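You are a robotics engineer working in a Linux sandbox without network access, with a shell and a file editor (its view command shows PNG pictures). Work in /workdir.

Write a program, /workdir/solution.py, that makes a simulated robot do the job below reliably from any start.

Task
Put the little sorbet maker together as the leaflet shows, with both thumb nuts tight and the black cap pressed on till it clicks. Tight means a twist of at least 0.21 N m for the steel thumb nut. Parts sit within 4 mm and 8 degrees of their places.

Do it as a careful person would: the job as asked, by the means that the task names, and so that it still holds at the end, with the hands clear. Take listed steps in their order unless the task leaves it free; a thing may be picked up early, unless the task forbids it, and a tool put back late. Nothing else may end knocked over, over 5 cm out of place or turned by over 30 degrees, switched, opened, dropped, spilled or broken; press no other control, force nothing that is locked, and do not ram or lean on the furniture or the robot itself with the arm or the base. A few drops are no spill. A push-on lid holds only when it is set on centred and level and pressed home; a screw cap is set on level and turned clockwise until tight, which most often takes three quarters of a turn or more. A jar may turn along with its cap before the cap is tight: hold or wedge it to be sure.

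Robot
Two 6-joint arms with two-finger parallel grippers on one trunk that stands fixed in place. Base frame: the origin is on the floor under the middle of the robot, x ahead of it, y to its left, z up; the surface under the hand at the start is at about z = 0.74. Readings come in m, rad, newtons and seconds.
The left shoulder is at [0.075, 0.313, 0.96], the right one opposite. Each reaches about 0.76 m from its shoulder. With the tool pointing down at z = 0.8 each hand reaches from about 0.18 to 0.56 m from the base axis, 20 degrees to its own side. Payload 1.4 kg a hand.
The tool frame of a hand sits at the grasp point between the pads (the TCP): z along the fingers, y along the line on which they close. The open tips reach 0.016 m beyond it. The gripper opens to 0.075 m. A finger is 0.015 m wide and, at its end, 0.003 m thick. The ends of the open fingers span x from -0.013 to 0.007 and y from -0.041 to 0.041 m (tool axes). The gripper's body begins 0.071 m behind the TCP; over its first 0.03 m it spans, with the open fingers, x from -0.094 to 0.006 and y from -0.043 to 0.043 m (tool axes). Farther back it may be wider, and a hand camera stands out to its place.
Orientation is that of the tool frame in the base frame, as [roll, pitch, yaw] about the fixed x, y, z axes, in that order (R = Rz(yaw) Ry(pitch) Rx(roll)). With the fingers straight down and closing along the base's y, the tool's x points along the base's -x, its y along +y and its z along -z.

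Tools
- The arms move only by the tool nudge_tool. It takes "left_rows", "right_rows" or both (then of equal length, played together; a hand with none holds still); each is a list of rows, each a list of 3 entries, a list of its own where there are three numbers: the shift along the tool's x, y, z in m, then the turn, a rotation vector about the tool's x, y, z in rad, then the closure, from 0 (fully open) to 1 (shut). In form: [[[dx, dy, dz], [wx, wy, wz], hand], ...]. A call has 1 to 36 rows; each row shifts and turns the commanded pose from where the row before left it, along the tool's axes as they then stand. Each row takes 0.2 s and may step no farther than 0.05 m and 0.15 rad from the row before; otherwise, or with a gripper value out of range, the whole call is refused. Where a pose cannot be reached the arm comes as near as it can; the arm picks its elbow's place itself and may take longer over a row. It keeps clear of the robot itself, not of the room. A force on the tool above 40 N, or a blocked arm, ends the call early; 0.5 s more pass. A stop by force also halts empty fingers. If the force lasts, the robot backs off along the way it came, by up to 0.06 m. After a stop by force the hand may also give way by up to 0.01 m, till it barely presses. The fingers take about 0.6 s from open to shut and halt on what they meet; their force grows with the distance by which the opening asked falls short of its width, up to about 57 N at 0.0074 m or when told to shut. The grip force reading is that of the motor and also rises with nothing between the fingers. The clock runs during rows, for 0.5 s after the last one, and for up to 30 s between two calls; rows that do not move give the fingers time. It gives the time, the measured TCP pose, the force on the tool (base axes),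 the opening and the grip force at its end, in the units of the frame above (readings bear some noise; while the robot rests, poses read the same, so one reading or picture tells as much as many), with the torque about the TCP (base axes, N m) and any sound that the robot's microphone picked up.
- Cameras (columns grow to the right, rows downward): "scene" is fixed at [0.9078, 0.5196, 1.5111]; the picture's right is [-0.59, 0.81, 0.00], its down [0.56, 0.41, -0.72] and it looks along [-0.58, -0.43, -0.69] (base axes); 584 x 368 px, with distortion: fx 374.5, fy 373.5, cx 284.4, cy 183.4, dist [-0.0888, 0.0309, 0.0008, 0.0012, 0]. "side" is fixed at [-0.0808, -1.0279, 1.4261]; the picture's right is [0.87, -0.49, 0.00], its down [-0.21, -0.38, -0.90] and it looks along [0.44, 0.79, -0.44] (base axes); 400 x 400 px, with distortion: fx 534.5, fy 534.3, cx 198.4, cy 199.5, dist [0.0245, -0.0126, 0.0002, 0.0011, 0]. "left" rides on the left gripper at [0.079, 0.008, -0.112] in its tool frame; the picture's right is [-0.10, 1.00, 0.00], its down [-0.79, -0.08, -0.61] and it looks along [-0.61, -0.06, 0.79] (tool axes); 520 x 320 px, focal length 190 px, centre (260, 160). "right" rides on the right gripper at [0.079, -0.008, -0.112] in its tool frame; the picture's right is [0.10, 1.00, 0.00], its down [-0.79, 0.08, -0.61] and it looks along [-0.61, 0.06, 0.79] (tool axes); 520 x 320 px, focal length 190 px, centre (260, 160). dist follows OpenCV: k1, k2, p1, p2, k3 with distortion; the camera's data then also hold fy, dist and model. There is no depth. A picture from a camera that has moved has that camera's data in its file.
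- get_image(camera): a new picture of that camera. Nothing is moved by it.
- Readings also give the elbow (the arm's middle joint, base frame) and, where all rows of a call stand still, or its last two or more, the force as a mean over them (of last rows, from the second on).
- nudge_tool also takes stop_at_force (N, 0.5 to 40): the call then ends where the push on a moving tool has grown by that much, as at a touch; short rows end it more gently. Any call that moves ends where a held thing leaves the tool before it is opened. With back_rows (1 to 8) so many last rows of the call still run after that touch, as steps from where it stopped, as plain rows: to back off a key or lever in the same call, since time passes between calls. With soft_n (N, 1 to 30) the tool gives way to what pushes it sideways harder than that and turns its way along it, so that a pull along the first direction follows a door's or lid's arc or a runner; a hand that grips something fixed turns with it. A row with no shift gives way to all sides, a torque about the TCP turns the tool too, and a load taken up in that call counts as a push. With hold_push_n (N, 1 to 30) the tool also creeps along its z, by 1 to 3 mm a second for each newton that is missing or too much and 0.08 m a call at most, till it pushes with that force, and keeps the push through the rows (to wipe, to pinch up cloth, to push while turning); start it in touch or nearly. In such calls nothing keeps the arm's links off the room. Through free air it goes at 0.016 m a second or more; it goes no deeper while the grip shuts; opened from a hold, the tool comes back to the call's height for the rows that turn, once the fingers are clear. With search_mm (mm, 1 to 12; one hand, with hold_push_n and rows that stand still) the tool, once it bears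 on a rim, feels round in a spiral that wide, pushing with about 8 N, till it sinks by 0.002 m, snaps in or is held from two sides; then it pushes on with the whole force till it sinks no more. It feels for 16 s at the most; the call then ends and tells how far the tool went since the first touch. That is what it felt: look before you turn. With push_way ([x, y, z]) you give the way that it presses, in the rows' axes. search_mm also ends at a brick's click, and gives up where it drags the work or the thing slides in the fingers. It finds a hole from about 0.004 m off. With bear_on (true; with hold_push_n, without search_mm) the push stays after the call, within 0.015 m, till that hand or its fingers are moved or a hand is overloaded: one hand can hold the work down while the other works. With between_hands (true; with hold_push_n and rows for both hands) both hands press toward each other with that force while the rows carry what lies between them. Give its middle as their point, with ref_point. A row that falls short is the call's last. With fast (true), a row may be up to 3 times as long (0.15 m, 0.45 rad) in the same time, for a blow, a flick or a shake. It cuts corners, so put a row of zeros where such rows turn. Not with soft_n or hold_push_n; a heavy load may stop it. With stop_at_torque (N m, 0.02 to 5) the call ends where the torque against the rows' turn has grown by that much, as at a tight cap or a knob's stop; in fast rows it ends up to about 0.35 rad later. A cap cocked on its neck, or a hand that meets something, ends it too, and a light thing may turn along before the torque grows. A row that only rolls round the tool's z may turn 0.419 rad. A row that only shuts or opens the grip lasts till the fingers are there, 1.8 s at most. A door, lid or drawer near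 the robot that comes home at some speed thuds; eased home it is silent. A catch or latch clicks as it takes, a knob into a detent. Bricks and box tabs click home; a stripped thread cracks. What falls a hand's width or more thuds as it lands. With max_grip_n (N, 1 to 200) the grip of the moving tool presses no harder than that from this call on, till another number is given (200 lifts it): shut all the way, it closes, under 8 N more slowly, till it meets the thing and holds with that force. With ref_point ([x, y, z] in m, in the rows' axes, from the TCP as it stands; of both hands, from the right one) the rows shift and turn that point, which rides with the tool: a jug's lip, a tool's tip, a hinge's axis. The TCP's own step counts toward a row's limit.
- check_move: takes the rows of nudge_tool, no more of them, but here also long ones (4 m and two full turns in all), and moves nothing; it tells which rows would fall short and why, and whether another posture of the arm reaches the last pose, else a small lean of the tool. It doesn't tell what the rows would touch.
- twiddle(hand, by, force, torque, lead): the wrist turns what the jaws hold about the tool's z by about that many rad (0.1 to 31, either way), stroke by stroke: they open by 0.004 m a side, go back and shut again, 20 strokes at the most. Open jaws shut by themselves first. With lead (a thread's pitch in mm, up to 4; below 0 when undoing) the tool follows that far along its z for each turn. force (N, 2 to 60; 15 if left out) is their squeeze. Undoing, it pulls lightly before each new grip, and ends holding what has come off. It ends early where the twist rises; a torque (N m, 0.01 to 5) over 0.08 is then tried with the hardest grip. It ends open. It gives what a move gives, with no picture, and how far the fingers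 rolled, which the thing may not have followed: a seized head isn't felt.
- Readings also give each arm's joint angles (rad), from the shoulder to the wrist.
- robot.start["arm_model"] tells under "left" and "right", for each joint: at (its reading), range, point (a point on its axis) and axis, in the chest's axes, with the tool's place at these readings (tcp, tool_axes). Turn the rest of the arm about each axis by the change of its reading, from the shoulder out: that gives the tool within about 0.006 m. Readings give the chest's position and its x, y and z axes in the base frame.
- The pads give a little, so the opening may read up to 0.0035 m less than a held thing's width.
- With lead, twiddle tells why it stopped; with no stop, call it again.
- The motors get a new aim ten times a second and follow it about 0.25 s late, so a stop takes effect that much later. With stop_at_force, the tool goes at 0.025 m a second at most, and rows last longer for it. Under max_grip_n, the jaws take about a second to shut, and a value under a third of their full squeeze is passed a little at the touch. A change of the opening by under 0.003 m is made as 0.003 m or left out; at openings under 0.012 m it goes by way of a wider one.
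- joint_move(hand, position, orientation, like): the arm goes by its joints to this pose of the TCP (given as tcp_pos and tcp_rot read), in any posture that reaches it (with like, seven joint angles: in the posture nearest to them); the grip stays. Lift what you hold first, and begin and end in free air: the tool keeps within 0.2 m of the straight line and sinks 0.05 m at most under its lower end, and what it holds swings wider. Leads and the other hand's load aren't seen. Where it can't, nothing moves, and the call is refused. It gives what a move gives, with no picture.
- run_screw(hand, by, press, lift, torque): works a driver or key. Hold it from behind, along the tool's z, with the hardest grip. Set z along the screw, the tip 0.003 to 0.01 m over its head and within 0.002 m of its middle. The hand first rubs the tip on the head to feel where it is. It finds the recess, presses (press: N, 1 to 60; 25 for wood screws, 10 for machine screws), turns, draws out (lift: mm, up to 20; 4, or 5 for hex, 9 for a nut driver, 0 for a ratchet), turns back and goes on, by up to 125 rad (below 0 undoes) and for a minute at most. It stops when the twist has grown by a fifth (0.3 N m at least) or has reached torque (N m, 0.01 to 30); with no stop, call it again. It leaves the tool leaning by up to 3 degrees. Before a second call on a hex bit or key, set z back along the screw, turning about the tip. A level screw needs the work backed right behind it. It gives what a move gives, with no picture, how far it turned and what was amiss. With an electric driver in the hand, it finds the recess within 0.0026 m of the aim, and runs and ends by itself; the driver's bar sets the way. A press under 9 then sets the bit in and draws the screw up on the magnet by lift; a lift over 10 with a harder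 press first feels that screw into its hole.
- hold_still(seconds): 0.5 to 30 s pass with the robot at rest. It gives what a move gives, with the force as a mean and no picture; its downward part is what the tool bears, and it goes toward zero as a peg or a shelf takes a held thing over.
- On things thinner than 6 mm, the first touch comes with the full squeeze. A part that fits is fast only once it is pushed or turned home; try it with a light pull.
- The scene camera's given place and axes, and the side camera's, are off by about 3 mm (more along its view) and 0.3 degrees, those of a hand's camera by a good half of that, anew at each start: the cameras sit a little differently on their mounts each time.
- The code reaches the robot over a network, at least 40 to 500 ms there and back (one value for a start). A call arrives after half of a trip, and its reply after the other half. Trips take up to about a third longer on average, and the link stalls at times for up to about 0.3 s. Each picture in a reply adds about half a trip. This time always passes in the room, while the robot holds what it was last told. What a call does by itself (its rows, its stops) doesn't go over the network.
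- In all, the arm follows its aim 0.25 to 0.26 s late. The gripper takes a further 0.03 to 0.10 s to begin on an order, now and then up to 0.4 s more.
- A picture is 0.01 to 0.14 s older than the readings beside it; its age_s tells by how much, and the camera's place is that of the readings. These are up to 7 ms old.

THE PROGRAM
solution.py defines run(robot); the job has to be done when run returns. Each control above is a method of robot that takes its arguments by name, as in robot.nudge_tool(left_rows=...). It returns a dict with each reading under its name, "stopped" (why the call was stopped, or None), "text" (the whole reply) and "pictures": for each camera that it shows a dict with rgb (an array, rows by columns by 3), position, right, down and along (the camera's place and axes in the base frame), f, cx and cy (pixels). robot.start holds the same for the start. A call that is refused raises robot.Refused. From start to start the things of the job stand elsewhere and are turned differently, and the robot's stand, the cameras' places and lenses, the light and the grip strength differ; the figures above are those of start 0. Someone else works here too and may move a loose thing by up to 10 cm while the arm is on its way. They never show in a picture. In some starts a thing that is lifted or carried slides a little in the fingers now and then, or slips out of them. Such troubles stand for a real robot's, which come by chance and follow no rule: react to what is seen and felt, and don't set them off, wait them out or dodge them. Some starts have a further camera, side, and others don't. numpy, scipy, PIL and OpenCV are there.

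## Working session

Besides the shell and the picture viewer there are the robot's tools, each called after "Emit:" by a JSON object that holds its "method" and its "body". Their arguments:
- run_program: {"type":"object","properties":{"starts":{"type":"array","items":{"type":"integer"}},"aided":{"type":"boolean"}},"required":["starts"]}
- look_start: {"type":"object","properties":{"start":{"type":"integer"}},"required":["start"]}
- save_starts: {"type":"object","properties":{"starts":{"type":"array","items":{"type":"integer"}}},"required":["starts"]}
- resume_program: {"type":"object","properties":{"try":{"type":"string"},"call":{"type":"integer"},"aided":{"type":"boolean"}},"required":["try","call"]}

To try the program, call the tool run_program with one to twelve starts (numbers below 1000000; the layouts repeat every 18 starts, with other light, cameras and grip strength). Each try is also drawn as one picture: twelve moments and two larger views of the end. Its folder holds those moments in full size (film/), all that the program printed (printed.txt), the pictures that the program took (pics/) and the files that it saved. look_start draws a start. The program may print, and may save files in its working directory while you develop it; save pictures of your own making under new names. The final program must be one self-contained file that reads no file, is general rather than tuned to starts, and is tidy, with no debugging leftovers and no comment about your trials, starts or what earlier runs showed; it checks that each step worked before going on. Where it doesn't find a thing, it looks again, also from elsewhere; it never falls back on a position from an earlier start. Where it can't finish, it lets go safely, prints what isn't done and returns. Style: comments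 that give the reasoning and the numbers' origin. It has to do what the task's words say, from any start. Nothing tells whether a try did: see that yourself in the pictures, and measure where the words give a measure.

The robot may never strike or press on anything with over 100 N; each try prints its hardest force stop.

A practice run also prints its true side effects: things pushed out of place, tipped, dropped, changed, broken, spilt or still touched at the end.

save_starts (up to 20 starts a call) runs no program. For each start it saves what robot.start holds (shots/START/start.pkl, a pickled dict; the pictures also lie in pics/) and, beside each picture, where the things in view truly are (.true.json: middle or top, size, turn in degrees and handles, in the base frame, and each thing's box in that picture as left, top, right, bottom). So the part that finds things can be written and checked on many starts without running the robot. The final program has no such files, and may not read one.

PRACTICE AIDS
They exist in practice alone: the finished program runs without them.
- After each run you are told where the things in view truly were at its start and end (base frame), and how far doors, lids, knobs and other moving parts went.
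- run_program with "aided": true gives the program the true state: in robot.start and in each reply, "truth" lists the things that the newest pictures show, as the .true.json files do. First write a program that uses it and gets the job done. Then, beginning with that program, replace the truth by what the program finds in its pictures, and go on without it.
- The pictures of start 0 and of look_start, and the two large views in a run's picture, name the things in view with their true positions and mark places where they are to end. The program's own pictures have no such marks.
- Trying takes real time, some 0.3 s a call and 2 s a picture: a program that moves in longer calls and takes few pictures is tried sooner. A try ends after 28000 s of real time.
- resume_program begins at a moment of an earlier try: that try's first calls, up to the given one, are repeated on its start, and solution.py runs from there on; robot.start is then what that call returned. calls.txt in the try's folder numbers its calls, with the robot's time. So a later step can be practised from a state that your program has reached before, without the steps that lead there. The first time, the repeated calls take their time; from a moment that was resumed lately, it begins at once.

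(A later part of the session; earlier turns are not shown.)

```bash
cd /workdir && cat src/k_job.py; cat rec.py t8.py
```

```text
# ----------------------------------------------------------------------------
# The job.
# ----------------------------------------------------------------------------
def fmt(v, k=1e3): return np.round(np.asarray(v) * k, 1).tolist()


class Step:
    """How a part goes in. Heights (mm) are those of the part's origin in the frame of what it meets."""

    def __init__(self, shape, mass, seat, entries, x=0, yaw=0.0):
        self.shape, self.mass = shape, mass
        self.entries = [(target, height * MM, play * MM) for target, height, play in entries]
        self.rise = (max(FLOOR[entries[0][0]] + entries[0][1], 145) + 20 - seat) * MM
        # All the right ways to sit, in the pail's frame; a nut may end at any heading.
        self.seats = upright(np.array([x, 0, seat]) * MM, yaw) @ symmetries(PAIL if shape in (DASHER, BRIDGE, CRANK) else CAN)
        # The points of the part that have to be in line, in its own frame.
        self.probes = np.array([[x, 0, 0] for x in ((-STUD_X, STUD_X) if shape is BRIDGE else (0,))]) * MM


FLOOR = {PAIL: 0, CAN: 14, DASHER: 18}
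# Each entry: what the part meets, at which height of that, and the play (mm) if it is so little that it needs care.
STEPS = [Step(CAN, 0.28, 14, [(PAIL, 30, 1.3)]),
         Step(DASHER, 0.15, 18, [(CAN, 135, 0)]),
         Step(LID, 0.16, 142, [(DASHER, 189, 0), (DASHER, 178, 0), (DASHER, 158, 0), (CAN, 135, 1.5)]),
         Step(BRIDGE, 0.42, 172, [(DASHER, 196, 0), (DASHER, 185, 0), (PAIL, STUD_TOP, 0.9), (DASHER, 165, 0)]),
         Step(NUT, 0.05, 184, [(PAIL, STUD_TOP, 0.6)], x=STUD_X),
         Step(NUT, 0.05, 184, [(PAIL, STUD_TOP, 0.6)], x=-STUD_X),
         Step(CRANK, 0.1, 184, [(DASHER, 196, 1.5), (DASHER, 185, 0.6)], yaw=90 * DEG),
         Step(CAP, 0.01, 203, [(DASHER, 196, 0.8)])]
HOVER = 4.5 * MM


def align(view, body, others, reach=0.012):
    """The shift across the line of sight that puts body's edges on those in the picture."""
    sight = unit(apply(body.pose, body.shape.middle) - view.camera[:3, 3])
    right = unit(np.cross(view.camera[:3, 1], sight))
    pose, _ = search([view], body.shape, [body.pose], grid([reach] * 2, 0.7 * MM) @ [right, np.cross(sight, right)], others)
    return pose[:3, 3] - body.position


class Fitting:
    """A held part on its way to a seat (a pose in the pail's frame)."""

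    def __init__(self, job, arm, step, seat):
        self.job, self.arm, self.step, self.seat = job, arm, step, seat
        self.targets = list(dict.fromkeys(job.part(shape) for shape, _, _ in step.entries))

    def at(self, shape, height):
        """The part's pose when its origin is at this height of the pail or of a thing in it."""
        pose = self.job.part(PAIL).pose @ self.seat
        pose[:3, 3] = apply(self.job.part(shape).pose, np.r_[self.seat[:2, 3], height])
        return pose

    def hand(self, shape, height):
        return self.at(shape, height) @ inv(self.arm.grip)

    def above(self, shape, height):
        """How far the part's highest probe is above that."""
        probes = self.step.probes
        return (apply(self.arm.pose @ self.arm.grip, probes) - apply(self.at(shape, height), probes))[:, 2].max()


class Job(Scene):
    def part(self, shape, k=0):
        return [body for body in self.things if body.shape is shape][k]

    def set_fingers(self, arm, opening, **options):
        arm.closure = float(np.clip(1 - opening / FULL_OPENING, 0, 1))
        arm.follow([arm.goal] * 3, **options)

    def arrive(self, arm, T, up, learn=0.5):
        """Come down on T from up above it."""
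        path = arm.solve(line(shift(up) @ T, T, norm(up) / 4.5), arm.play)
        if joint_room(path).min() < 0:
            raise Trouble("a straight move is out of reach")
        # Joints that the way down hardly moves get a run-up of their own, or friction would leave them anywhere.
        travel = path[-1] - path[0]
        way = np.where(np.abs(travel) > 0.004, np.sign(travel), np.where(arm.way < 0, -1, 1))
        extra = way * np.maximum(0.016 - np.abs(travel), 0)
        path -= np.outer(np.linspace(1, 0, len(path)), extra)
        path[-1] = arm.solve(T, way)
        back = np.linspace(arm.goal, path[0], 2 + int(np.abs(path[0] - arm.goal).max() / 0.04))[1:]
        if arm.follow([*back, path[0], *path[1:-1], (path[-2] + 3 * path[-1]) / 4, path[-1]]):
            raise Trouble("the hand met something on its way down")
        print('   arrive', fmt(difference(arm.pose, T)), fmt(arm.q - arm.goal), fmt(arm.bias))
        arm.learn(learn)

    def sighted(self, views, body):
        """Fit body anew to close views."""
        others = self.but(body)
        pose, _ = search(views, body.shape, [body.pose], grid([0.008, 0.008, 0], 0.5 * MM), others)
        lean = 0.005 if tilt(body.pose) < 1e-6 else 0.04
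        new = Body(body.shape, pose, [0.003, 0.003, 0.0015, lean, lean, 0.08])
        fit(views, [new], others, trust=0.3)
        print('  sighted', body.shape.name, fmt(difference(new.pose, body.pose)), round(new.score, 2), round(new.seen))
        self.record(views, [new], others)
        if new.score < 0.42:
            raise Trouble(f"the {body.shape.name} is not where it was", body)
        body.pose = new.pose
        set_upright(body)

    def pick(self, body, move, mass):
        arm = move.arm
        self.park(self.other(arm))
        arm.closure, arm.opening = 1 - move.opening / FULL_OPENING, max(arm.opening, move.opening)
        T = body.pose @ move.hand
        up, height = way_in(T), hover_height(body, T)
        views = []
        for more in (0.09, 0.05):
            q = arm.solve(shift(up * (height + more)) @ T)
            if joint_room(q) > 0.05 and self.room(arm).gap(q)[0] > 0.01:
                self.travel(arm, q)
                views.append(self.look(arm))
                self.sighted(views, body)
                views[0].spread, T = 2.5 * VIEW_SPREAD, body.pose @ move.hand
                break
        self.travel(arm, arm.solve(shift(up * height) @ T))
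        views.append(self.look(arm))
        self.sighted(views, body)
        T = body.pose @ move.hand
        for _ in range(3):
            self.arrive(arm, shift(up * (height - 0.016)) @ T, up * 0.02)
            if norm(difference(arm.pose, arm.target)[:3]) < 1.5 * MM:
                break
        arm.follow(arm.straight(T, 0.006))
        print('  at pick', fmt(difference(arm.pose, T)))
        self.set_fingers(arm, 0, max_grip_n=30 if body.shape is CAP else 200)
        print('  closed', fmt(difference(arm.pose, T)), arm.opening, arm.reply[arm.side + '_grasp_force'])
        if abs(arm.opening - move.width + 0.001) > 0.004:
            raise Trouble(f"the fingers closed to {arm.opening / MM:.0f} mm on the {body.shape.name}", body)
        arm.held, arm.grip = body, inv(arm.pose) @ body.pose
        arm.load = np.r_[apply(arm.grip, body.shape.middle), mass]
        arm.follow(arm.straight(shift(up * 0.036) @ arm.target, 0.006))
        print('  lifted', fmt(difference(arm.pose, arm.target)), arm.opening, fmt(arm.force, 1))
        self.check_grip(arm)

    def check_grip(self, arm):
        """See how the part sits in the fingers."""
        view, body = self.look(arm), arm.held
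        others = self.but(body)
        new = Body(body.shape, shift(align(view, body, others, 0.006)) @ body.pose, [0.0015] * 3 + [0.03] * 3)
        fit([view], [new], others, trust=0.2)
        print('  grip', fmt(difference(new.pose, body.pose)), round(new.score, 2), round(new.seen))
        self.record([view], [new], others)
        arm.grip, body.score = inv(view.tool) @ new.pose, new.score
        return view

    def bring_observer(self, arm, step, targets, postures):
        """Put the other hand's camera where it best tells how the held part lies to its targets."""
        observer, own = self.other(arm), copy.copy(self.last_view[arm])
        own.colour, own.q = None, postures[0]
        own.place(own.rest)
        held = Body(step.shape, own.tool @ arm.grip, [0.002] * 3 + [0.03] * 3)
        bodies = [held] + [Body(t.shape, t.pose, [0.003] * 3 + [0.02] * 3) for t in targets]
        others = self.but(arm.held, *targets)
        probes = apply(held.pose, step.probes)
        # How the probes shift against each target when the cameras and the bodies move.
        rows = []
        for k, target in enumerate(targets, 1):
            for probe in probes:
                J = np.zeros((2 + len(bodies), 3, 6))
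                J[2] = np.c_[np.eye(3), np.cross(np.eye(3), probe - held.position).T]
                J[2 + k] = -np.c_[np.eye(3), np.cross(np.eye(3), probe - target.position).T]
                rows.append(np.hstack(J) * [[1], [1], [0.4]])
        rows = np.vstack(rows)
        known = np.diag(np.concatenate([VIEW_SPREAD, LOOSE_VIEW] + [b.spread for b in bodies]) ** -2)
        index = np.r_[0:6, 12:len(known)]
        known[np.ix_(index, index)] += 0.03 * edge_equations([own], bodies, others, 1)[0]
        hand = arm_as_body(arm)
        hand.pose = own.tool

        def doubt(view):
            view.blockers, H = [hand], known.copy()
            H[6:, 6:] += 0.03 * edge_equations([view], bodies, others, 1)[0]
            return np.trace(rows @ np.linalg.solve(H, rows.T))

        centre = probes.mean(0)
        options = [view for view in self.lookouts(observer, centre, self.room(observer, postures=postures), count=120)
                   if unit(view.camera[:3, 3] - centre)[2] > 0.15][:60]
        best = min(options, key=doubt)
        print('  observer options', len(options), best.q.round(2), fmt(best.camera[:3, 3] - centre), fmt(np.sqrt(doubt(best) / len(rows) * 3)))
        self.travel(observer, best.q)

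    def measure(self, arm, body, targets):
        """Fit the part and what it is to meet to both hands' pictures; the working hand's camera sets the frame."""
        pail = self.part(PAIL)
        own = self.check_grip(arm) if arm.held else self.look(arm)
        side = self.look(self.other(arm))
        side.spread = LOOSE_VIEW
        # The other arm's calibration may be a centimetre off in such a posture, so the pail tells where its camera is.
        others = self.but(pail)
        side.set_camera(shift(-align(side, pail, others)) @ side.camera)
        side.set_camera(*fit([side], [Body(PAIL, pail.pose, [1e-5] * 6)], others, (4, 3, 2, 1.5), 0.1))
        change = shift(-align(side, body, self.but(body), 0.006))
        side.set_camera(change @ side.camera)
        self.shift_with(pail, change @ pail.pose)
        old = list(dict.fromkeys([body, pail, *targets]))
        new = [Body(b.shape, b.pose, [0.002] * 3 + [0.03 if b is body else 0.01] * 3) for b in old]
        others = self.but(*old)
        cameras = fit([own, side], new, others, trust=0.1)
        for b, n in zip(old, new):
            print('  measured', b.shape.name, fmt(difference(n.pose, b.pose)), round(n.score, 2), round(n.seen), fmt(difference(inv(new[1].pose) @ n.pose, np.eye(4))))
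        print('    change', fmt(change[:3, 3]), 'side', fmt(side.rest), 'pail', fmt(new[1].position), fmt(tilt(new[1].pose)))
        if new[1].score < 0.33:
            self.record([own, side], new, others)
            raise Trouble('the pail is not where it was', pail)
        self.shift_with(pail, new[1].pose)
        for b, n in zip(old, new):
            b.pose = n.pose
        if arm.held:
            arm.grip = inv(own.tool) @ body.pose
        own.set_camera(cameras[0]); side.set_camera(cameras[1])
        self.record([own, side], new, others)
        own.set_camera(own.frames[6] @ arm.mount())

    def record(self, views, bodies, others):
        self.shots.append(([copy.copy(v) for v in views], [copy.copy(b) for b in bodies], [copy.copy(b) for b in others]))

    def trim(self, arm, probes, wanted, tolerance):
        """Set the wrist so that the shoulder alone will lower the probes (tool frame) onto the wanted points.

        A joint that moves stops anywhere within some mrad, but one at rest stays put. So only the joints that
        have to are moved, again and again till the readings agree.
        """
        joints = np.arange(3, 4 + len(probes))
        for attempt in range(7):
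            now = apply(arm.pose, probes)
            J = np.array([jacobian(arm.frames, point)[:3] for point in now])
            dip = (wanted - now)[:, 2].mean() / J[:, 2, 1].mean()
            miss = (now + J[..., 1] * dip - wanted)[:, :2]
            print('    trim', fmt(miss), fmt((now - wanted)[:, 2]))
            if norm(miss).max() < tolerance:
                break
            levers = J[:, :2, joints].reshape(-1, len(joints))
            change = np.zeros(6)
            change[joints] = np.linalg.lstsq(levers, -miss.ravel(), rcond=None)[0]
            change[joints] *= np.abs(change[joints]) * np.abs(levers).max(0) > 0.4 * tolerance
            if not change.any():
                break
            arm.freeze()
            goal = arm.goal + np.clip(change, -0.04, 0.04)
            run_up = np.sign(change) * np.maximum(np.abs(goal - arm.goal), 0.016)
            arm.follow([goal - run_up * share for share in (1, 1, 0.7, 0.4, 0.15, 0)])
            arm.bias += 0.25 * np.clip(arm.goal - arm.q, -0.01, 0.01) * (change != 0)

    def dip(self, arm, point, drop):
        """Lower a point (tool frame) by the shoulder alone; the pail's top is about level with it."""
        arm.freeze()
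        turn = -drop / jacobian(arm.frames, apply(arm.pose, point))[2, 1]
        arm.follow(np.linspace(arm.goal, arm.goal + turn * np.eye(6)[1], 5)[1:])

    def bring(self, body, move, step):
        """Carry the held part over its place and measure it there."""
        arm, pail = move.arm, self.part(PAIL)
        seat = move.seat
        fitting = Fitting(self, arm, step, seat)
        self.travel(arm, arm.solve(fitting.hand(PAIL, seat[2, 3] + step.rise)))
        heights = [(shape, height + HOVER) for shape, height, play in step.entries if play]
        heights += [(PAIL, seat[2, 3] + step.rise), (PAIL, seat[2, 3])]
        tight = list(dict.fromkeys(self.part(shape) for shape, _, play in step.entries if play))
        self.bring_observer(arm, step, tight or fitting.targets, [arm.solve(fitting.hand(*h)) for h in heights])
        self.measure(arm, body, fitting.targets)
        return fitting

    def enter(self, fitting, shape, height, play, tries=12):
        """Lower the held part past one entry."""
        arm, step = fitting.arm, fitting.step
        above, hand = functools.partial(fitting.above, shape, height), functools.partial(fitting.hand, shape)
        if above() > 0.025:
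            arm.follow(arm.straight(hand(height + HOVER + 0.012)))
        if not play:
            if step.entries[0][:2] == (shape, height):
                self.arrive(arm, hand(height + HOVER), 0.015 * EZ)
            arm.follow(arm.straight(hand(height - 0.005), 0.004))
            print('  through', shape.name, fmt(height), fmt(above()))
            if above() < -2.5 * MM:
                return True
        for attempt in range(tries):
            if attempt % 2 == 0:
                self.arrive(arm, hand(height + HOVER), 0.012 * EZ, 0.3)
                self.measure(arm, arm.held, fitting.targets)
            else:
                self.dip(arm, arm.grip[:3, 3], above() - HOVER)
            aside = (play or MM) * 0.55 * np.sqrt(attempt) * np.array([np.cos(2.4 * attempt), np.sin(2.4 * attempt), 0])
            wanted = apply(fitting.at(shape, height), step.probes)
            self.trim(arm, apply(arm.grip, step.probes), wanted + aside, 0.4 * (play or MM))
            self.dip(arm, arm.grip[:3, 3], above() + 0.007)
            print('  peck', shape.name, fmt(height), fmt(aside), fmt(apply(arm.pose @ arm.grip, step.probes) - wanted), fmt(arm.force, 1), arm.reply.get('sound'))
            if above() < -2.5 * MM:
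                return True
        return False

    def choose(self, bodies, step):
        """The part to take and the move that brings it to its seat; it may first have to be set down elsewhere."""
        pail = self.part(PAIL)

        def direct(body):
            move = plan_move(self.arms, self.room, body, pail.pose @ step.seats, step.rise, step.shape is NUT)
            move.body, move.seat = body, inv(pail.pose) @ move.goal if move.arm else None
            return move

        for arm in self.arms:
            self.park(arm)
        move = min(map(direct, bodies), key=lambda move: move.cost)
        if move.arm:
            return move
        for body in bodies:
            for poses in itertools.islice(free_spots(body.shape, self.part(BENCH), self.but(body)), 8):
                move, pose = plan_move(self.arms, self.room, body, poses, 0.03), body.pose
                if move.arm:
                    body.pose = move.goal
                    useful, body.pose = direct(body).arm, pose
                    if useful:
                        self.pick(body, move, step.mass)
                        self.set_down(move.arm, move.goal, move.opening)
                        return self.choose([body], step)
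        raise Trouble(f"no way was found to take the {step.shape.name}")

    def set_down(self, arm, pose, opening):
        """Put the held part on the table."""
        body = arm.held
        self.travel(arm, arm.solve(shift(0, 0, 0.03) @ pose @ inv(arm.grip)))
        self.check_grip(arm)
        arm.follow(arm.straight(shift(0, 0, -0.002) @ pose @ inv(arm.grip), 0.004))
        self.release(arm, opening)
        body.pose = pose
        self.sighted([self.look(arm)], body)

    def place(self, move, step):
        arm, body, pail = move.arm, move.body, self.part(PAIL)
        fitting = self.bring(body, move, step)
        for entry in step.entries:
            if not self.enter(fitting, *entry):
                raise Trouble(f"the {body.shape.name} does not go in")
        seat = fitting.seat
        if body.shape is NUT:
            self.screw(fitting, move)
        elif body.shape is CAP:
            self.press(fitting)
        else:
            arm.follow(arm.straight(fitting.hand(PAIL, seat[2, 3] - 0.003), 0.004))
        print('  seat', fmt(difference(arm.pose @ arm.grip, fitting.at(PAIL, seat[2, 3]))), fmt(arm.force, 1))
        self.release(arm, move.opening)
        self.measure(arm, body, fitting.targets)
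        print('  released at', fmt(difference(body.pose, pail.pose @ seat)))
        self.assembled.append(body)

    def press(self, fitting):
        """Push the held cap down, harder and harder, till it clicks."""
        arm = fitting.arm
        arm.follow(arm.straight(fitting.hand(PAIL, fitting.seat[2, 3]), 0.004))
        down = arm.pushing(arm.grip[:3, 3], -EZ)
        for force in range(3, 34, 3):
            stopped = arm.follow([arm.goal] * 3, np.outer(force - np.array([2, 1, 0]), down))
            print('  press', force, fmt(fitting.above(PAIL, fitting.seat[2, 3])), fmt(difference(arm.pose, arm.target)), fmt(arm.force, 1))
            if stopped or 'click' in arm.reply['text']:
                break
        arm.follow([arm.goal] * 4, np.outer(force * np.array([0.7, 0.4, 0.2, 0]), down))

    def recover(self, doubtful):
        """After a trouble: have the hands empty and up, and find what may have moved."""
        for arm in self.arms:
            body = arm.held
            if body:
                self.check_grip(arm)
                if body.score < 0.3:
                    arm.held, arm.load = None, NO_LOAD
                doubtful = [*doubtful, body]
            if not arm.held and arm.closure > 0.9:
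                self.set_fingers(arm, arm.opening + 0.016)
            top = max(apply(b.pose, b.shape.points)[:, 2].max() for b in self.assembled)
            low = apply(arm.pose @ arm.grip, body.shape.points)[:, 2].min() if arm.held else arm.pose[2, 3] - 0.02
            path = arm.solve(line(arm.target, shift(0, 0, max(top + 0.02 - low, 0.001)) @ arm.target), arm.play)
            arm.follow(list(itertools.takewhile(lambda q: joint_room(q) > 0.02, path)))
        if self.part(PAIL) in doubtful:
            self.locate(self.part(PAIL))
        for arm in self.arms:
            if arm.held:
                self.put_aside(arm)
        for body in dict.fromkeys(doubtful):
            if body.shape is not PAIL:
                self.locate(body)

    def put_aside(self, arm):
        body = arm.held
        self.park(self.other(arm))
        room = Room(arm, self.but(body), arm.opening + 0.016)
        for poses in free_spots(body.shape, self.part(BENCH), self.but(body)):
            costs = stance_cost(room, poses @ inv(arm.grip), [0.03 * EZ])
            if np.isfinite(costs.min()):
                return self.set_down(arm, poses[costs.argmin()], arm.opening + 0.016)
        raise Trouble(f"there is no room to set the {body.shape.name} down")

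    def do(self, step):
        for attempt in range(4):
            bodies = [body for body in self.things if body.shape is step.shape and body not in self.assembled]
            try:
                for body in bodies:
                    if body.score < SURE[body.shape]:
                        self.locate(body)
                move = self.choose(bodies, step)
                print(step.shape.name, move.arm.side, round(move.cost, 1), 't', move.arm.reply['t'])
                self.pick(move.body, move, step.mass)
                return self.place(move, step)
            except Trouble as trouble:
                print("Trouble:", trouble.args[0], 't', max(a.reply['t'] for a in self.arms))
                self.recover(trouble.args[1:])
        raise Trouble(f"the {step.shape.name} is not in its place")

    def release(self, arm, opening):
        body = arm.held
        body.pose = arm.pose @ arm.grip
        arm.held, arm.load = None, NO_LOAD
        arm.freeze()
        self.set_fingers(arm, opening)
        T = arm.target
        arm.follow(arm.straight(shift(0, 0, hover_height(body, T)) @ T, 0.008))


import pickle as _pk, time as _tm, traceback as _tb, os as _os, builtins as _bi
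_LOG=[]
def print(*a,**k):
    if not _LOG: _LOG.append(open('log.txt','w',buffering=1))
    _bi.print(*a,**k,file=_LOG[0])
_PARTS={'little sorbet pail':'pail','little cream can':'can','little dasher':'dasher','can lid':'lid','iron bridge':'bridge','little crank':'crank','steel thumb nut':'nut','shaft cap':'cap'}
class Recorder:
    def __init__(s, robot): s._r=robot; s.start=robot.start; s.Refused=robot.Refused; s.log=[]; s.n=0; s.known=set()
    def __getattr__(s, name):
        def call(**kw):
            t0=_tm.time()
            try: r=getattr(s._r,name)(**kw)
            except s.Refused as e: s.log.append((name,kw,('REFUSED',str(e)))); print('REFUSED',name,e); raise
            s.n+=1; s.log.append((name,kw,r)); r["real"]=(t0,_tm.time())
            if name=='get_image':
                for t in r.get('truth',[]):
                    key=(t['name'],tuple(t['centre']),t['yaw'],t['tilt'])
                    if t['name'] in _PARTS and key not in s.known:
                        s.known.add(key); print('      T',s.n,_PARTS[t['name']],t['centre'],t['yaw'],t['tilt'],t['foot_top_z'])
            return r
        return call
    def save(s): _pk.dump((s.start,s.log),open('log.pkl','wb'))
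_SH={s.name:s for s in (BENCH,PAIL,CAN,DASHER,LID,BRIDGE,NUT,CRANK,CAP,UNSEEN.shape)}
_CL={c.__name__:c for c in (Arm,Body,View,Move,Shape,Job,Fitting,Step)}
class _P(_pk.Pickler):
    def persistent_id(s,o):
        if isinstance(o,Recorder): return ('robot',)
        if isinstance(o,Shape) and _SH.get(o.name) is o: return ('shape',o.name)
        if isinstance(o,type) and _CL.get(o.__name__) is o: return ('class',o.__name__)
def _load(path,robot=None):
    class U(_pk.Unpickler):
        def persistent_load(s,p): return robot if p[0]=='robot' else _SH[p[1]] if p[0]=='shape' else _CL[p[1]]
    return U(open(path,'rb')).load()
def checkpoint(job,tag):
    shots,job.shots=job.shots,[]
    job.calls=job.robot.n; _P(open(f'state_{tag}.pkl','wb')).dump(job); job.shots=shots
    print('== checkpoint',tag,'call',job.robot.n,'t',max(a.reply['t'] for a in job.arms),'real %.0f'%(_tm.time()-_T0))
def restore(robot,path):
    job=_load(path,robot); robot.n=job.calls; job.shots=[]
    return job
def save_shots(job):
    for views,_,_ in job.shots:
        for v in views: v.field=v.tints=v.colour=None; v.clear=v.clear.astype(np.uint8)
    _P(open('shots.pkl','wb')).dump(job.shots)
_T0=_tm.time()

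def _screw(self, fitting, move):
    arm, nut = fitting.arm, fitting.arm.held
    variant = self.variant
    limit, grip = [(0.045, 200), (0.07, 25), (0.12, 200), (0.045, 15)][variant % 4]
    checkpoint(self, 'nuton%d' % len(self.assembled))
    arm.follow(arm.straight(fitting.hand(PAIL, fitting.seat[2, 3]), 0.003), stop_at_force=5)
    if arm.astray: print('  astray')
    pose = arm.pose @ arm.grip
    print('  screw start', fmt(fitting.above(PAIL, fitting.seat[2, 3])), 'stroke', move.stroke / DEG, 'limit', limit, 'grip', grip, 'axis', fmt(arm.pose[:3, 2], 1))
    self.look(arm)
    centre, yaw = pose[:3, 3].copy(), heading(pose)
    hand = inv(upright(centre, yaw)) @ arm.pose
    point = inv(hand)[:3, 3]
    self.set_fingers(arm, 0, max_grip_n=grip)
    total = 0
    for stroke in range(40):
        centre[2] = (arm.pose @ inv(hand))[2, 3]
        angles = np.arange(1, round(move.stroke / DEG / 5) + 1) * 5 * DEG
        tight = False
        for part in np.split(angles, len(angles) // 4):
            path = arm.solve(upright(centre, yaw - part) @ hand, arm.play)
            push = [-3 * jacobian(f, apply(f[6], point))[2] for f in joint_frames(arm.side, path)]
            stopped = arm.follow(path, push)
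            now = arm.pose @ inv(hand)
            lag = wrap(heading(now) - yaw + part[-1])
            print('   turn', stroke, round(part[-1] / DEG), 'lag', fmt(lag), fmt(arm.q - arm.goal), 'off', fmt(now[:3, 3] - centre), 'z', fmt(fitting.above(PAIL, fitting.seat[2, 3])), 'tq', fmt(arm.torque), 'open', arm.opening, arm.reply[arm.side + '_grasp_force'])
            if lag > limit or stopped:
                tight = True
                break
        self.look(arm)
        if tight or (stroke > 4 and abs(lag) > 0.3):
            break
        arm.freeze()
        self.set_fingers(arm, 0.041)
        arm.follow(list(arm.solve(upright(centre, yaw - angles[-2::-1][::2]) @ hand, arm.play)) + [arm.solve(upright(centre, yaw) @ hand, arm.play)] * 2)
        self.set_fingers(arm, 0, max_grip_n=grip)
    arm.freeze()
    arm.follow([arm.goal] * 2)
    self.look(arm)
Job.screw = _screw
_enter = Job.enter
def _enter2(self, fitting, shape, height, play, tries=12):
    if fitting.step.shape is NUT:
        print('  nut entered', _enter(self, fitting, shape, height, play, 4)); return True
    return _enter(self, fitting, shape, height, play, tries)
Job.enter = _enter2
def run(robot):
    robot=Recorder(robot); J=Job(robot); J.shots=[]
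    print(_os.getcwd()); J.variant=int(abs(robot.start['left_tcp_pos'][0])*1e4)
    try:
        J.survey(); checkpoint(J,'survey')
        for k,step in enumerate(STEPS):
            try: J.do(step)
            except Trouble as t:
                print('FAILED',t.args[0])
                if step.shape is not NUT: break
            checkpoint(J,f'{k}{step.shape.name}'); J.variant+=1
        for a in J.arms: J.park(a)
    except Exception: print(_tb.format_exc())
    finally: robot.save(); save_shots(J)
```

```bash
cd /workdir && ls runs/ | tail -12; ls runs/018_start10; grep -v "turn " runs/018_start10/log.txt | cut -c1-190 | head -210
```

```text
017_start1
017_start5
017_start7
017_start9
018_start1
018_start10
018_start12
018_start16
018_start2
018_start5
018_start7
018_start9
calls.txt
film
film.png
log.pkl
log.txt
pics
printed.txt
shots.pkl
solution.py
state_0can.pkl
state_1dasher.pkl
state_2lid.pkl
state_3bridge.pkl
state_4nut.pkl
state_5nut.pkl
state_6crank.pkl
state_nuton5.pkl
state_survey.pkl
/workdir/runs/018_start10
      T 4 pail [0.406, -0.141, 0.838] -98.0 0 [0.74, 0.937]
      T 4 can [0.249, -0.221, 0.807] -175.0 0 [0.74, 0.875]
      T 4 dasher [0.36, -0.49, 0.838] 68.0 0 [0.74, 0.936]
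      T 4 lid [0.403, -0.357, 0.753] 67.0 0 [0.74, 0.767]
      T 4 bridge [0.465, 0.127, 0.766] -90.0 0 [0.76, 0.772]
      T 4 crank [0.4, 0.061, 0.781] 93.0 0 [0.748, 0.814]
      T 4 nut [0.412, 0.144, 0.757] 93.0 0 [0.748, 0.766]
      T 4 nut [0.238, -0.051, 0.749] -117.0 0 [0.74, 0.758]
      T 4 cap [0.281, 0.276, 0.75] 28.0 0 [0.74, 0.76]
bench [0.4698 0.1196 0.7404] 0 0 0.59
pail [ 0.409  -0.1479  0.739 ] 82 0 0.72
can [ 0.251  -0.2273  0.7403] 0 0 0.68
lid [ 0.4042 -0.3647  0.7404] -1 0 0.79
dasher [ 0.3599 -0.4973  0.7399] 67 0 0.58
bridge [0.4699 0.1197 0.7578] 90 0 0.82
crank [0.4056 0.021  0.7472] 92 1 0.72
cap [0.2868 0.2698 0.7379] 0 0 0.8
nut [0.4162 0.1369 0.7472] 1 0 0.76
nut [ 0.2407 -0.0581  0.7404] 32 0 0.75
== checkpoint survey call 52 t 102.2 real 813
can right 0.2 t 102.2
  sighted can [-0.3, 0.2, 1.0, 0.1, 1.3, 0.3] 0.77 190
  sighted can [0.4, -0.2, -0.2, -2.2, 2.1, 0.6] 0.78 429
   arrive [0.2, -0.5, -1.2, -2.9, 2.1, 4.5] [-1.7, 3.3, 2.4, -4.9, -0.1, -6.9] [-3.2, -2.3, -0.2, -1.6, -0.9, -1.9]
  at pick [-0.3, 0.5, 0.2, 2.0, -5.0, -3.2]
  closed [-0.1, 1.0, -0.4, 1.9, -5.1, -3.2] 0.0041 49.8
  lifted [0.2, 0.7, 2.6, 3.6, -8.7, -3.7] 0.0041 [-1.0, -0.2, -4.8]
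      T 61 can [0.249, -0.221, 0.847] -175.0 1 [0.778, 0.916]
  grip [0.3, -2.0, 0.5, -27.3, 12.6, -0.0] 0.81 228
  observer options 60 [-0.61  0.42  0.37  0.51 -0.29 -1.34] [-150.4, 143.8, 194.4] 1.1
      T 64 can [0.405, -0.14, 0.976] -108.0 1 [0.908, 1.044]
  grip [1.1, -1.2, 0.6, -10.3, -8.4, -0.1] 0.74 228
  measured can [-0.2, -0.1, 0.4, 1.3, -2.3, 0.0] 0.75 265 [0.3, 0.2, 171.5, -11.4, -6.4, -260.9]
  measured pail [1.1, -0.5, 0.6, -5.3, -1.7, -1.1] 0.68 690 [0.0, 0.0, 0.0, 0.0, 0.0, 0.0]
    change [0.5, 0.3, -2.8] side [-0.3, 0.3, -4.3, 2.3, -5.5, -2.0] pail [410.6, -148.1, 736.8] 5.6
   arrive [-0.0, -0.8, 0.1, 1.5, -2.3, -4.7] [-1.8, -3.9, 5.1, -4.2, -1.1, 2.8] [-2.3, -3.3, 3.6, -1.6, -2.2, 0.0]
      T 68 can [0.406, -0.142, 0.839] -109.0 0 [0.771, 0.907]
  grip [-1.5, -0.9, 0.1, -5.8, 8.2, -0.0] 0.85 179
  measured can [-0.1, -0.0, -0.2, -0.1, 0.3, -0.0] 0.84 235 [-1.1, 0.4, 32.3, 4.0, 0.0, -259.8]
  measured pail [-0.4, -0.3, 2.4, -4.8, 2.2, -5.7] 0.61 956 [0.0, 0.0, 0.0, 0.0, 0.0, 0.0]
    change [-0.5, -0.4, -0.2] side [-0.2, 0.9, -4.8, -3.3, -6.8, -2.5] pail [409.6, -148.8, 738.9] 10.2
    trim [[-1.6, -1.6]] [2.3]
    trim [[2.4, 2.1]] [3.6]
    trim [[-0.5, 0.4]] [2.2]
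    trim [[0.1, 0.2]] [2.3]
  peck pail 30.0 [0.0, 0.0, 0.0] [[-1.4, -0.9, -4.6]] [-0.6, 0.5, -0.2] None
  seat [-0.5, -0.6, 1.0, 2.2, 2.4, 1.0] [3.2, 1.6, 5.0]
      T 77 can [0.406, -0.142, 0.821] -109.0 0 [0.754, 0.889]
  measured can [-0.0, -0.4, -0.3, 4.3, -0.5, -0.0] 0.85 387 [-1.6, -0.2, 14.9, -0.7, -1.4, -262.7]
  measured pail [-0.5, 0.7, -0.2, 5.4, 2.9, 1.9] 0.72 969 [0.0, 0.0, 0.0, 0.0, 0.0, 0.0]
    change [-0.0, -0.0, -0.0] side [-0.1, 1.2, -2.7, -5.5, -5.3, -2.7] pail [409.1, -148.1, 738.7] 5.9
  released at [-0.0, -1.6, 0.9, 1.1, -1.1, -0.9]
== checkpoint 0can call 78 t 153.8 real 902
dasher right 0.2 t 165.2
  sighted dasher [-0.5, 1.1, 0.0, -0.2, -0.2, -12.2] 0.6 34
  sighted dasher [-0.2, -0.3, -0.0, -0.7, 3.3, 12.2] 0.72 193
   arrive [0.4, 0.1, -0.6, -0.1, -2.7, -0.6] [0.4, -0.3, 4.0, -6.5, 0.7, 2.0] [-1.8, 1.9, -4.8, 2.3, 2.8, -0.0]
  at pick [0.7, -0.9, -0.3, 3.8, 4.2, -3.6]
  closed [0.5, -0.7, -1.5, 5.7, 5.8, -2.1] 0.0111 49.5
  lifted [1.4, -1.1, 1.1, 0.4, -0.7, -2.6] 0.0111 [0.1, 1.0, -3.7]
      T 89 dasher [0.361, -0.49, 0.876] 68.0 0 [0.777, 0.974]
  grip [-0.6, -0.4, 0.2, 2.6, 0.5, 6.1] 0.72 397
  observer options 60 [-0.42  0.51  0.09 -0.03 -0.98 -1.47] [-53.0, 184.3, 177.4] 1.6
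      T 92 dasher [0.408, -0.139, 0.999] 85.0 0 [0.901, 1.097]
  grip [-0.8, 0.6, -3.5, 4.6, 1.6, 52.1] 0.72 374
  measured dasher [0.9, 0.1, -0.1, 0.7, -10.4, -1.3] 0.67 810 [3.3, -1.2, 161.4, -3.5, -1.9, 51.6]
  measured pail [1.1, 0.7, 0.4, 6.1, -1.9, 1.6] 0.71 802 [0.0, 0.0, 0.0, 0.0, 0.0, 0.0]
  measured can [0.8, 0.4, 0.6, 1.3, -0.0, -0.0] 0.77 153 [-1.9, 0.1, 15.1, -0.3, 3.7, -264.3]
    change [-2.5, -1.1, 0.7] side [-2.0, 0.6, -0.8, -5.3, -2.9, -3.6] pail [407.8, -148.5, 739.8] 2.0
   arrive [2.9, 0.3, 1.3, 1.6, 1.5, 0.7] [-4.9, 11.0, -16.1, 4.7, 5.0, -3.2] [-0.7, 3.3, -10.0, 9.0, 0.7, -1.1]
  through can 135.0 -3.9
  seat [3.1, 0.3, 0.8, 5.0, -8.2, -8.3] [2.4, 1.4, 3.1]
      T 99 dasher [0.409, -0.141, 0.856] 82.0 0 [0.758, 0.954]
  measured dasher [-0.2, -0.5, -0.3, -7.7, 0.5, 1.4] 0.65 274 [0.3, -3.6, 18.2, -10.2, 7.5, -6.5]
  measured pail [-0.1, 1.4, -0.5, 6.3, 1.2, -0.4] 0.67 1071 [0.0, 0.0, 0.0, 0.0, 0.0, 0.0]
  measured can [0.0, 1.4, 0.1, 4.0, 0.5, -0.0] 0.76 304 [-1.7, 0.0, 15.7, -1.7, 5.7, -263.9]
    change [-0.7, -1.2, 0.8] side [-2.4, -1.7, 1.2, 0.0, -3.0, -3.2] pail [407.0, -148.3, 740.1] 8.0
  released at [3.6, -0.3, 0.2, -9.0, -8.9, -6.6]
== checkpoint 1dasher call 100 t 213.1 real 988
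lid right 1.5 t 225.2
  sighted lid [0.7, 0.9, 0.2, -0.5, 0.4, 0.0] 0.86 148
  sighted lid [0.5, -0.6, -0.3, -1.4, 1.5, 0.0] 0.84 328
   arrive [-1.4, 0.6, 1.2, -3.9, -0.0, 1.5] [2.3, -8.3, 6.9, 0.3, -3.7, 0.7] [0.4, 0.1, -0.9, 1.9, 0.9, -0.1]
   arrive [-1.1, 1.1, -0.4, 1.8, 2.8, -3.3] [1.8, -1.2, 4.3, 0.3, 0.9, 5.1] [-0.8, 4.2, -4.4, 1.8, 2.7, -0.5]
   arrive [-0.5, 0.7, -0.9, -0.3, -0.2, -0.4] [1.8, -0.0, 4.6, -4.9, -0.2, 2.3] [-1.7, 4.8, -6.5, 1.6, 2.3, -3.0]
  at pick [0.2, 0.4, 1.5, -0.3, -0.4, -1.4]
  closed [0.5, 1.1, 1.9, 4.9, -1.7, -1.5] 0.0269 50.3
  lifted [2.8, -0.0, 1.2, 5.9, -3.3, -3.6] 0.0269 [0.5, 0.0, -2.8]
      T 113 lid [0.405, -0.357, 0.788] 68.0 0 [0.774, 0.801]
  grip [-0.2, -0.0, -0.4, -5.6, 5.4, -0.0] 0.72 156
  observer options 60 [-0.4   0.8  -0.86  1.   -0.97  1.51] [187.4, 246.7, 158.8] 2.1
      T 117 lid [0.408, -0.143, 0.982] -30.0 1 [0.967, 0.996]
  grip [0.3, -0.1, 0.2, -5.1, 2.3, -0.0] 0.78 156
  measured lid [-0.3, -0.0, -0.2, -2.4, 4.5, 0.0] 0.76 234 [-1.6, -1.8, 229.9, 6.3, -2.3, 3135.8]
  measured pail [2.2, 0.4, 0.3, -4.7, -2.1, 1.3] 0.7 942 [0.0, 0.0, 0.0, 0.0, 0.0, 0.0]
  measured dasher [0.8, 0.3, 0.2, 3.1, 6.5, 2.5] 0.58 141 [-0.2, -2.3, 18.1, -0.5, 1.1, -5.3]
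  measured can [2.0, 0.2, -0.5, -1.2, 2.5, 0.0] 0.8 192 [-2.1, 0.1, 15.0, 3.8, 3.6, -265.2]
    change [0.1, 0.6, -1.9] side [-1.7, -3.0, 0.3, 4.8, 2.6, -1.6] pail [409.3, -147.3, 738.5] 2.9
   arrive [1.6, -0.0, 1.6, 1.7, 2.6, -0.5] [-3.4, 7.2, -16.5, 10.8, 2.7, -2.8] [-2.9, 1.5, -2.2, 3.4, 4.1, -5.4]
  through dasher 189.0 -5.3
  through dasher 178.0 -4.9
  through dasher 158.0 -2.9
   arrive [1.4, 0.7, 1.0, 5.3, -3.9, -0.8] [-1.4, -0.1, -3.9, -2.2, 2.7, -0.5] [-1.2, -2.1, 6.0, -2.0, 2.8, -4.0]
      T 124 dasher [0.408, -0.142, 0.856] 82.0 0 [0.758, 0.954]
      T 124 lid [0.407, -0.142, 0.907] -30.0 1 [0.892, 0.922]
  grip [0.3, -0.0, 0.5, 3.7, -7.1, -0.0] 0.72 139
  measured lid [-0.1, 0.1, -0.2, -4.3, 3.7, -0.0] 0.69 227 [-0.9, -1.4, 155.6, -14.4, 8.5, 3138.4]
  measured pail [0.6, -0.2, 0.0, -3.5, -0.6, 1.8] 0.68 1048 [0.0, 0.0, 0.0, 0.0, 0.0, 0.0]
  measured dasher [0.3, -0.5, -0.0, 1.7, 2.3, -1.0] 0.64 73 [-0.6, -2.0, 18.1, 3.1, -3.6, -8.1]
  measured can [0.5, -0.1, 0.0, -2.9, -0.2, 0.0] 0.7 88 [-2.1, 0.2, 15.0, 4.3, 3.2, -267.0]
    change [-0.0, -0.0, -0.0] side [0.1, -1.1, -0.2, 0.9, 2.0, -1.3] pail [409.9, -147.4, 738.5] 0.6
    trim [[0.2, 0.2]] [5.6]
  peck can 135.0 [0.0, 0.0, 0.0] [[0.4, -1.0, -5.7]] [-4.8, -2.1, -1.6] None
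  seat [1.7, -0.8, 2.5, -3.0, -6.0, -0.4] [4.0, 1.9, 4.2]
      T 130 lid [0.408, -0.142, 0.895] -30.0 0 [0.882, 0.909]
  measured lid [-0.5, -0.6, -0.5, -4.6, 15.2, -0.1] 0.74 275 [-1.1, -1.5, 143.8, -12.2, 11.6, -3141.0]
  measured pail [-0.3, -0.3, 0.3, -1.0, 0.7, -1.0] 0.7 1030 [0.0, 0.0, 0.0, 0.0, 0.0, 0.0]
  measured dasher [-0.3, -0.3, 0.1, -0.1, -0.9, -0.3] 0.72 67 [-0.6, -2.0, 18.0, 1.7, -4.7, -7.4]
  measured can [-0.1, -0.1, 0.1, -0.8, 0.2, 0.0] 0.75 27 [-1.8, 0.1, 14.8, 3.8, 2.7, -266.0]
    change [-0.0, -0.0, -0.0] side [-0.2, -0.4, -1.0, -1.8, 1.0, 0.0] pail [409.6, -147.7, 738.8] 1.8
  released at [1.3, -1.3, 1.8, -6.6, 8.5, 0.6]
== checkpoint 2lid call 131 t 282.4 real 1107
bridge right 1.4 t 297.5
  sighted bridge [-0.7, 1.4, -0.3, -1.9, 0.1, -0.1] 0.87 122
   arrive [-0.2, -0.9, -2.0, -3.9, 4.7, 0.8] [-1.1, 6.4, -6.2, 6.7, 1.0, -1.8] [0.5, -2.1, 4.9, 0.5, 3.3, -2.3]
   arrive [2.0, 0.4, 2.1, -0.2, 2.0, -0.1] [-2.3, 9.5, -27.7, 20.5, 1.9, -1.6] [1.0, -5.3, 8.0, -2.9, 2.8, -1.4]
   arrive [-0.7, -1.7, -3.7, -5.4, 0.9, -1.3] [-0.3, 0.6, 11.9, -8.0, -3.6, -0.7] [2.2, -10.1, 21.8, -13.1, 1.9, -0.6]
  at pick [1.0, -0.0, 3.5, -1.1, -5.3, -0.7]
  closed [0.4, -0.2, 2.1, 1.0, -5.5, 0.2] 0.0299 50.5
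  lifted [0.0, -1.5, -3.8, -1.3, 0.5, -0.4] 0.0299 [3.2, 2.1, -5.7]
      T 143 bridge [0.464, 0.126, 0.793] -90.0 1 [0.786, 0.8]
  grip [0.6, -0.1, -0.0, 0.4, -1.3, -2.6] 0.79 103
  observer options 60 [-0.57  0.32 -0.18  0.91 -0.9   0.19] [-99.5, 246.9, 122.0] 1.2
      T 146 bridge [0.402, -0.14, 0.973] -98.0 0 [0.966, 0.979]
  grip [-1.1, -3.1, -4.3, -10.7, 10.5, 2.5] 0.64 106
  measured bridge [0.2, 0.0, 1.0, 8.4, -16.4, -3.6] 0.76 241 [-1.1, 4.1, 227.2, 2.5, 6.6, -5.2]
  measured pail [3.1, 0.5, 1.3, 3.4, -3.5, 3.2] 0.73 553 [0.0, 0.0, 0.0, 0.0, 0.0, 0.0]
  measured dasher [0.7, 0.4, -0.1, -2.1, 3.8, 0.2] 0.72 40 [-1.0, 0.2, 16.6, 8.1, 1.8, -10.5]
    change [-3.2, -0.7, -1.3] side [-3.3, -0.6, -1.3, -0.5, -2.6, -1.4] pail [409.5, -147.9, 738.8] 3.2
   arrive [-0.8, 1.1, 1.8, 3.8, -8.3, -1.9] [3.1, -11.4, 9.0, -10.2, 0.2, 6.4] [0.3, -5.7, 5.7, -2.6, 3.5, -4.3]
  through dasher 196.0 -3.4
  through dasher 185.0 -3.7
   arrive [0.1, 0.8, 1.3, 0.9, 1.1, 1.1] [1.5, 1.4, -6.6, 5.6, 1.1, 0.9] [-1.3, 0.0, 1.2, 2.5, 3.4, -7.5]
      T 152 dasher [0.408, -0.141, 0.856] 82.0 0 [0.758, 0.954]
      T 152 bridge [0.406, -0.138, 0.948] -98.0 0 [0.942, 0.955]
  grip [0.9, 0.8, 1.2, -0.8, -11.0, -1.2] 0.77 105
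  measured bridge [0.1, 1.2, -0.2, -1.3, 12.3, 0.4] 0.84 252 [2.2, 0.1, 203.4, -1.3, -1.5, 2.1]
  measured pail [-0.8, 0.3, -0.9, -2.8, 3.6, -0.9] 0.75 531 [0.0, 0.0, 0.0, 0.0, 0.0, 0.0]
  measured dasher [0.3, -0.0, 0.3, 0.2, 1.3, -0.0] 0.52 16 [-1.2, -0.9, 17.7, 6.2, -1.5, -9.6]
    change [0.8, -0.2, 1.1] side [0.1, -1.3, 1.5, 1.2, -1.9, -1.3] pail [409.5, -147.8, 739.1] 1.4
    trim [[0.1, 2.1], [-0.3, 2.1]] [6.3, 6.6]
    trim [[-0.4, 1.7], [-0.7, 1.7]] [6.9, 5.3]
    trim [[0.0, 1.8], [-0.7, 1.9]] [6.8, 5.2]
    trim [[0.2, -0.2], [0.3, -0.3]] [7.4, 3.9]
    trim [[2.1, 0.2], [2.5, 0.1]] [7.6, 4.5]
    trim [[0.7, -0.1], [1.1, -0.2]] [7.8, 3.6]
    trim [[-0.5, -0.9], [0.2, -1.1]] [7.5, 2.9]
  peck pail 197.0 [0.0, 0.0, 0.0] [[-1.4, 0.5, -4.7], [-1.2, 0.3, -11.1]] [-2.0, -0.6, -2.2] None
  through dasher 165.0 -6.2
  seat [0.1, -0.7, 0.6, 1.2, -4.3, -1.0] [3.9, -0.8, 0.2]
      T 166 dasher [0.407, -0.141, 0.856] 82.0 0 [0.758, 0.954]
      T 166 bridge [0.406, -0.141, 0.917] -98.0 0 [0.911, 0.923]
  measured bridge [-0.3, -0.2, -1.0, -4.0, 3.1, 1.9] 0.77 287 [-0.5, -0.0, 171.9, -4.2, 0.8, 0.1]
  measured pail [0.3, 0.7, -1.8, -1.4, 2.9, 0.8] 0.74 541 [0.0, 0.0, 0.0, 0.0, 0.0, 0.0]
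  measured dasher [-0.1, 0.6, -0.8, -3.2, -0.4, 0.2] 0.63 101 [-1.3, -0.4, 18.8, 2.7, -0.1, -10.2]
    change [-1.0, -1.3, 1.5] side [-1.1, -1.1, 1.6, -2.2, -0.5, -0.8] pail [408.8, -148.4, 738.7] 4.4
  released at [-0.1, -0.5, -0.1, -1.4, -4.1, 0.1]
== checkpoint 3bridge call 167 t 372.8 real 1271
nut left 4.9 t 379.9
  sighted nut [0.1, 0.6, 1.4, -1.2, -0.6, 5.7] 0.87 57
  sighted nut [0.5, 0.2, 0.0, -2.6, -0.0, -8.3] 0.88 125
   arrive [-0.4, 2.0, -0.0, -0.4, 2.1, -6.3] [4.7, -3.6, 5.8, 1.5, -8.3, 8.1] [2.2, 0.7, -0.3, -3.1, -4.7, 0.2]
   arrive [-1.0, 0.1, -0.1, -0.7, 3.1, 0.0] [-1.1, -0.6, 2.3, -1.6, -1.7, -2.9] [-0.1, 2.5, -3.2, -3.9, -0.6, -3.8]
  at pick [-0.5, 0.0, -0.3, 4.0, 2.2, 0.8]
  closed [0.1, 0.2, -0.4, 1.9, -1.5, 4.1] 0.0281 50.1
Trouble: the fingers closed to 28 mm on the nut t 407.8
      T 182 nut [0.238, -0.052, 0.749] -117.0 0 [0.74, 0.758]
  locate nut 0.12 [-0.2, -1.0, -0.8, -9.3, -21.8, -7.1] 0.7689701106351116
nut left 4.8 t 428.9
  sighted nut [-0.4, 0.9, 1.0, -0.4, -0.4, 12.7] 0.88 39
  sighted nut [0.5, 0.1, -0.2, -1.9, -0.3, 2.1] 0.87 115
   arrive [0.3, 1.1, 0.2, -0.9, -3.7, -1.6] [1.7, -3.2, 5.2, -3.3, 0.1, 4.5] [2.1, -1.6, -0.1, 0.6, -2.7, -2.0]
  at pick [-0.6, 1.3, -0.5, 7.4, 5.5, 4.5]
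  closed [-0.2, 0.9, -1.0, 5.5, 4.0, 4.8] 0.0281 50.5
Trouble: the fingers closed to 28 mm on the nut t 463.5
  locate nut 0.12 [-1.1, 0.3, 0.2, -5.5, 55.4, -35.2] 0.38608976848935234
  locate nut 0.16 [-0.2, 0.3, -0.7, 3.5, -3.0, -11.5] 0.46307480218979
  locate nut 1.0 [0.1, -0.6, -1.3, -16.3, -5.7, -14.0] 0.4567097469738386
TRAVEL None [ 0.00346307 -0.03475671  0.06937493 -0.03649485  0.005405    0.00515655] t: 664.9
left_tcp_pos: [0.2234, 0.5281, 1.0569]
left_tcp_rot: [3.141, 0.426, -2.191]
left_ft_force: [0.3, 0.0, -1.2]
left_ft_torque: [0.02, -0.06, -0.04]
left_opening: 0.0441
left_grasp_force: 0.1
left_joint angles: [-0.949, -0.154, 0.0, 1.672, 1.197, 1.573, 0.002]
left_elbow: [0.048, 0.283, 1.221]

  locate nut 1.0 [0.1, -0.6, -1.3, -16.3, -5.7, -14.0] 0.4567097469738386
FAILED the nut is nowhere to be seen
== checkpoint 4nut call 277 t 711.0 real 1664
nut right 3.9 t 723.8
  sighted nut [-0.0, -0.3, 0.0, 0.1, -0.1, -15.1] 0.68 40
  sighted nut [0.9, -0.2, -0.4, 0.1, -0.0, -2.1] 0.77 96
   arrive [-0.5, -1.0, -0.8, 1.8, 3.1, 4.0] [-2.1, -0.3, 5.2, -4.1, 3.5, -6.0] [-3.1, 0.6, -3.6, 3.8, 1.3, -1.8]
  at pick [-0.6, -0.3, -0.2, 2.8, 3.2, 2.0]
  closed [-0.7, -0.6, -0.2, -1.4, -1.6, -2.9] 0.0281 50.1
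Trouble: the fingers closed to 28 mm on the nut t 739.7
      T 291 nut [0.238, -0.053, 0.749] -117.0 0 [0.74, 0.758]
```

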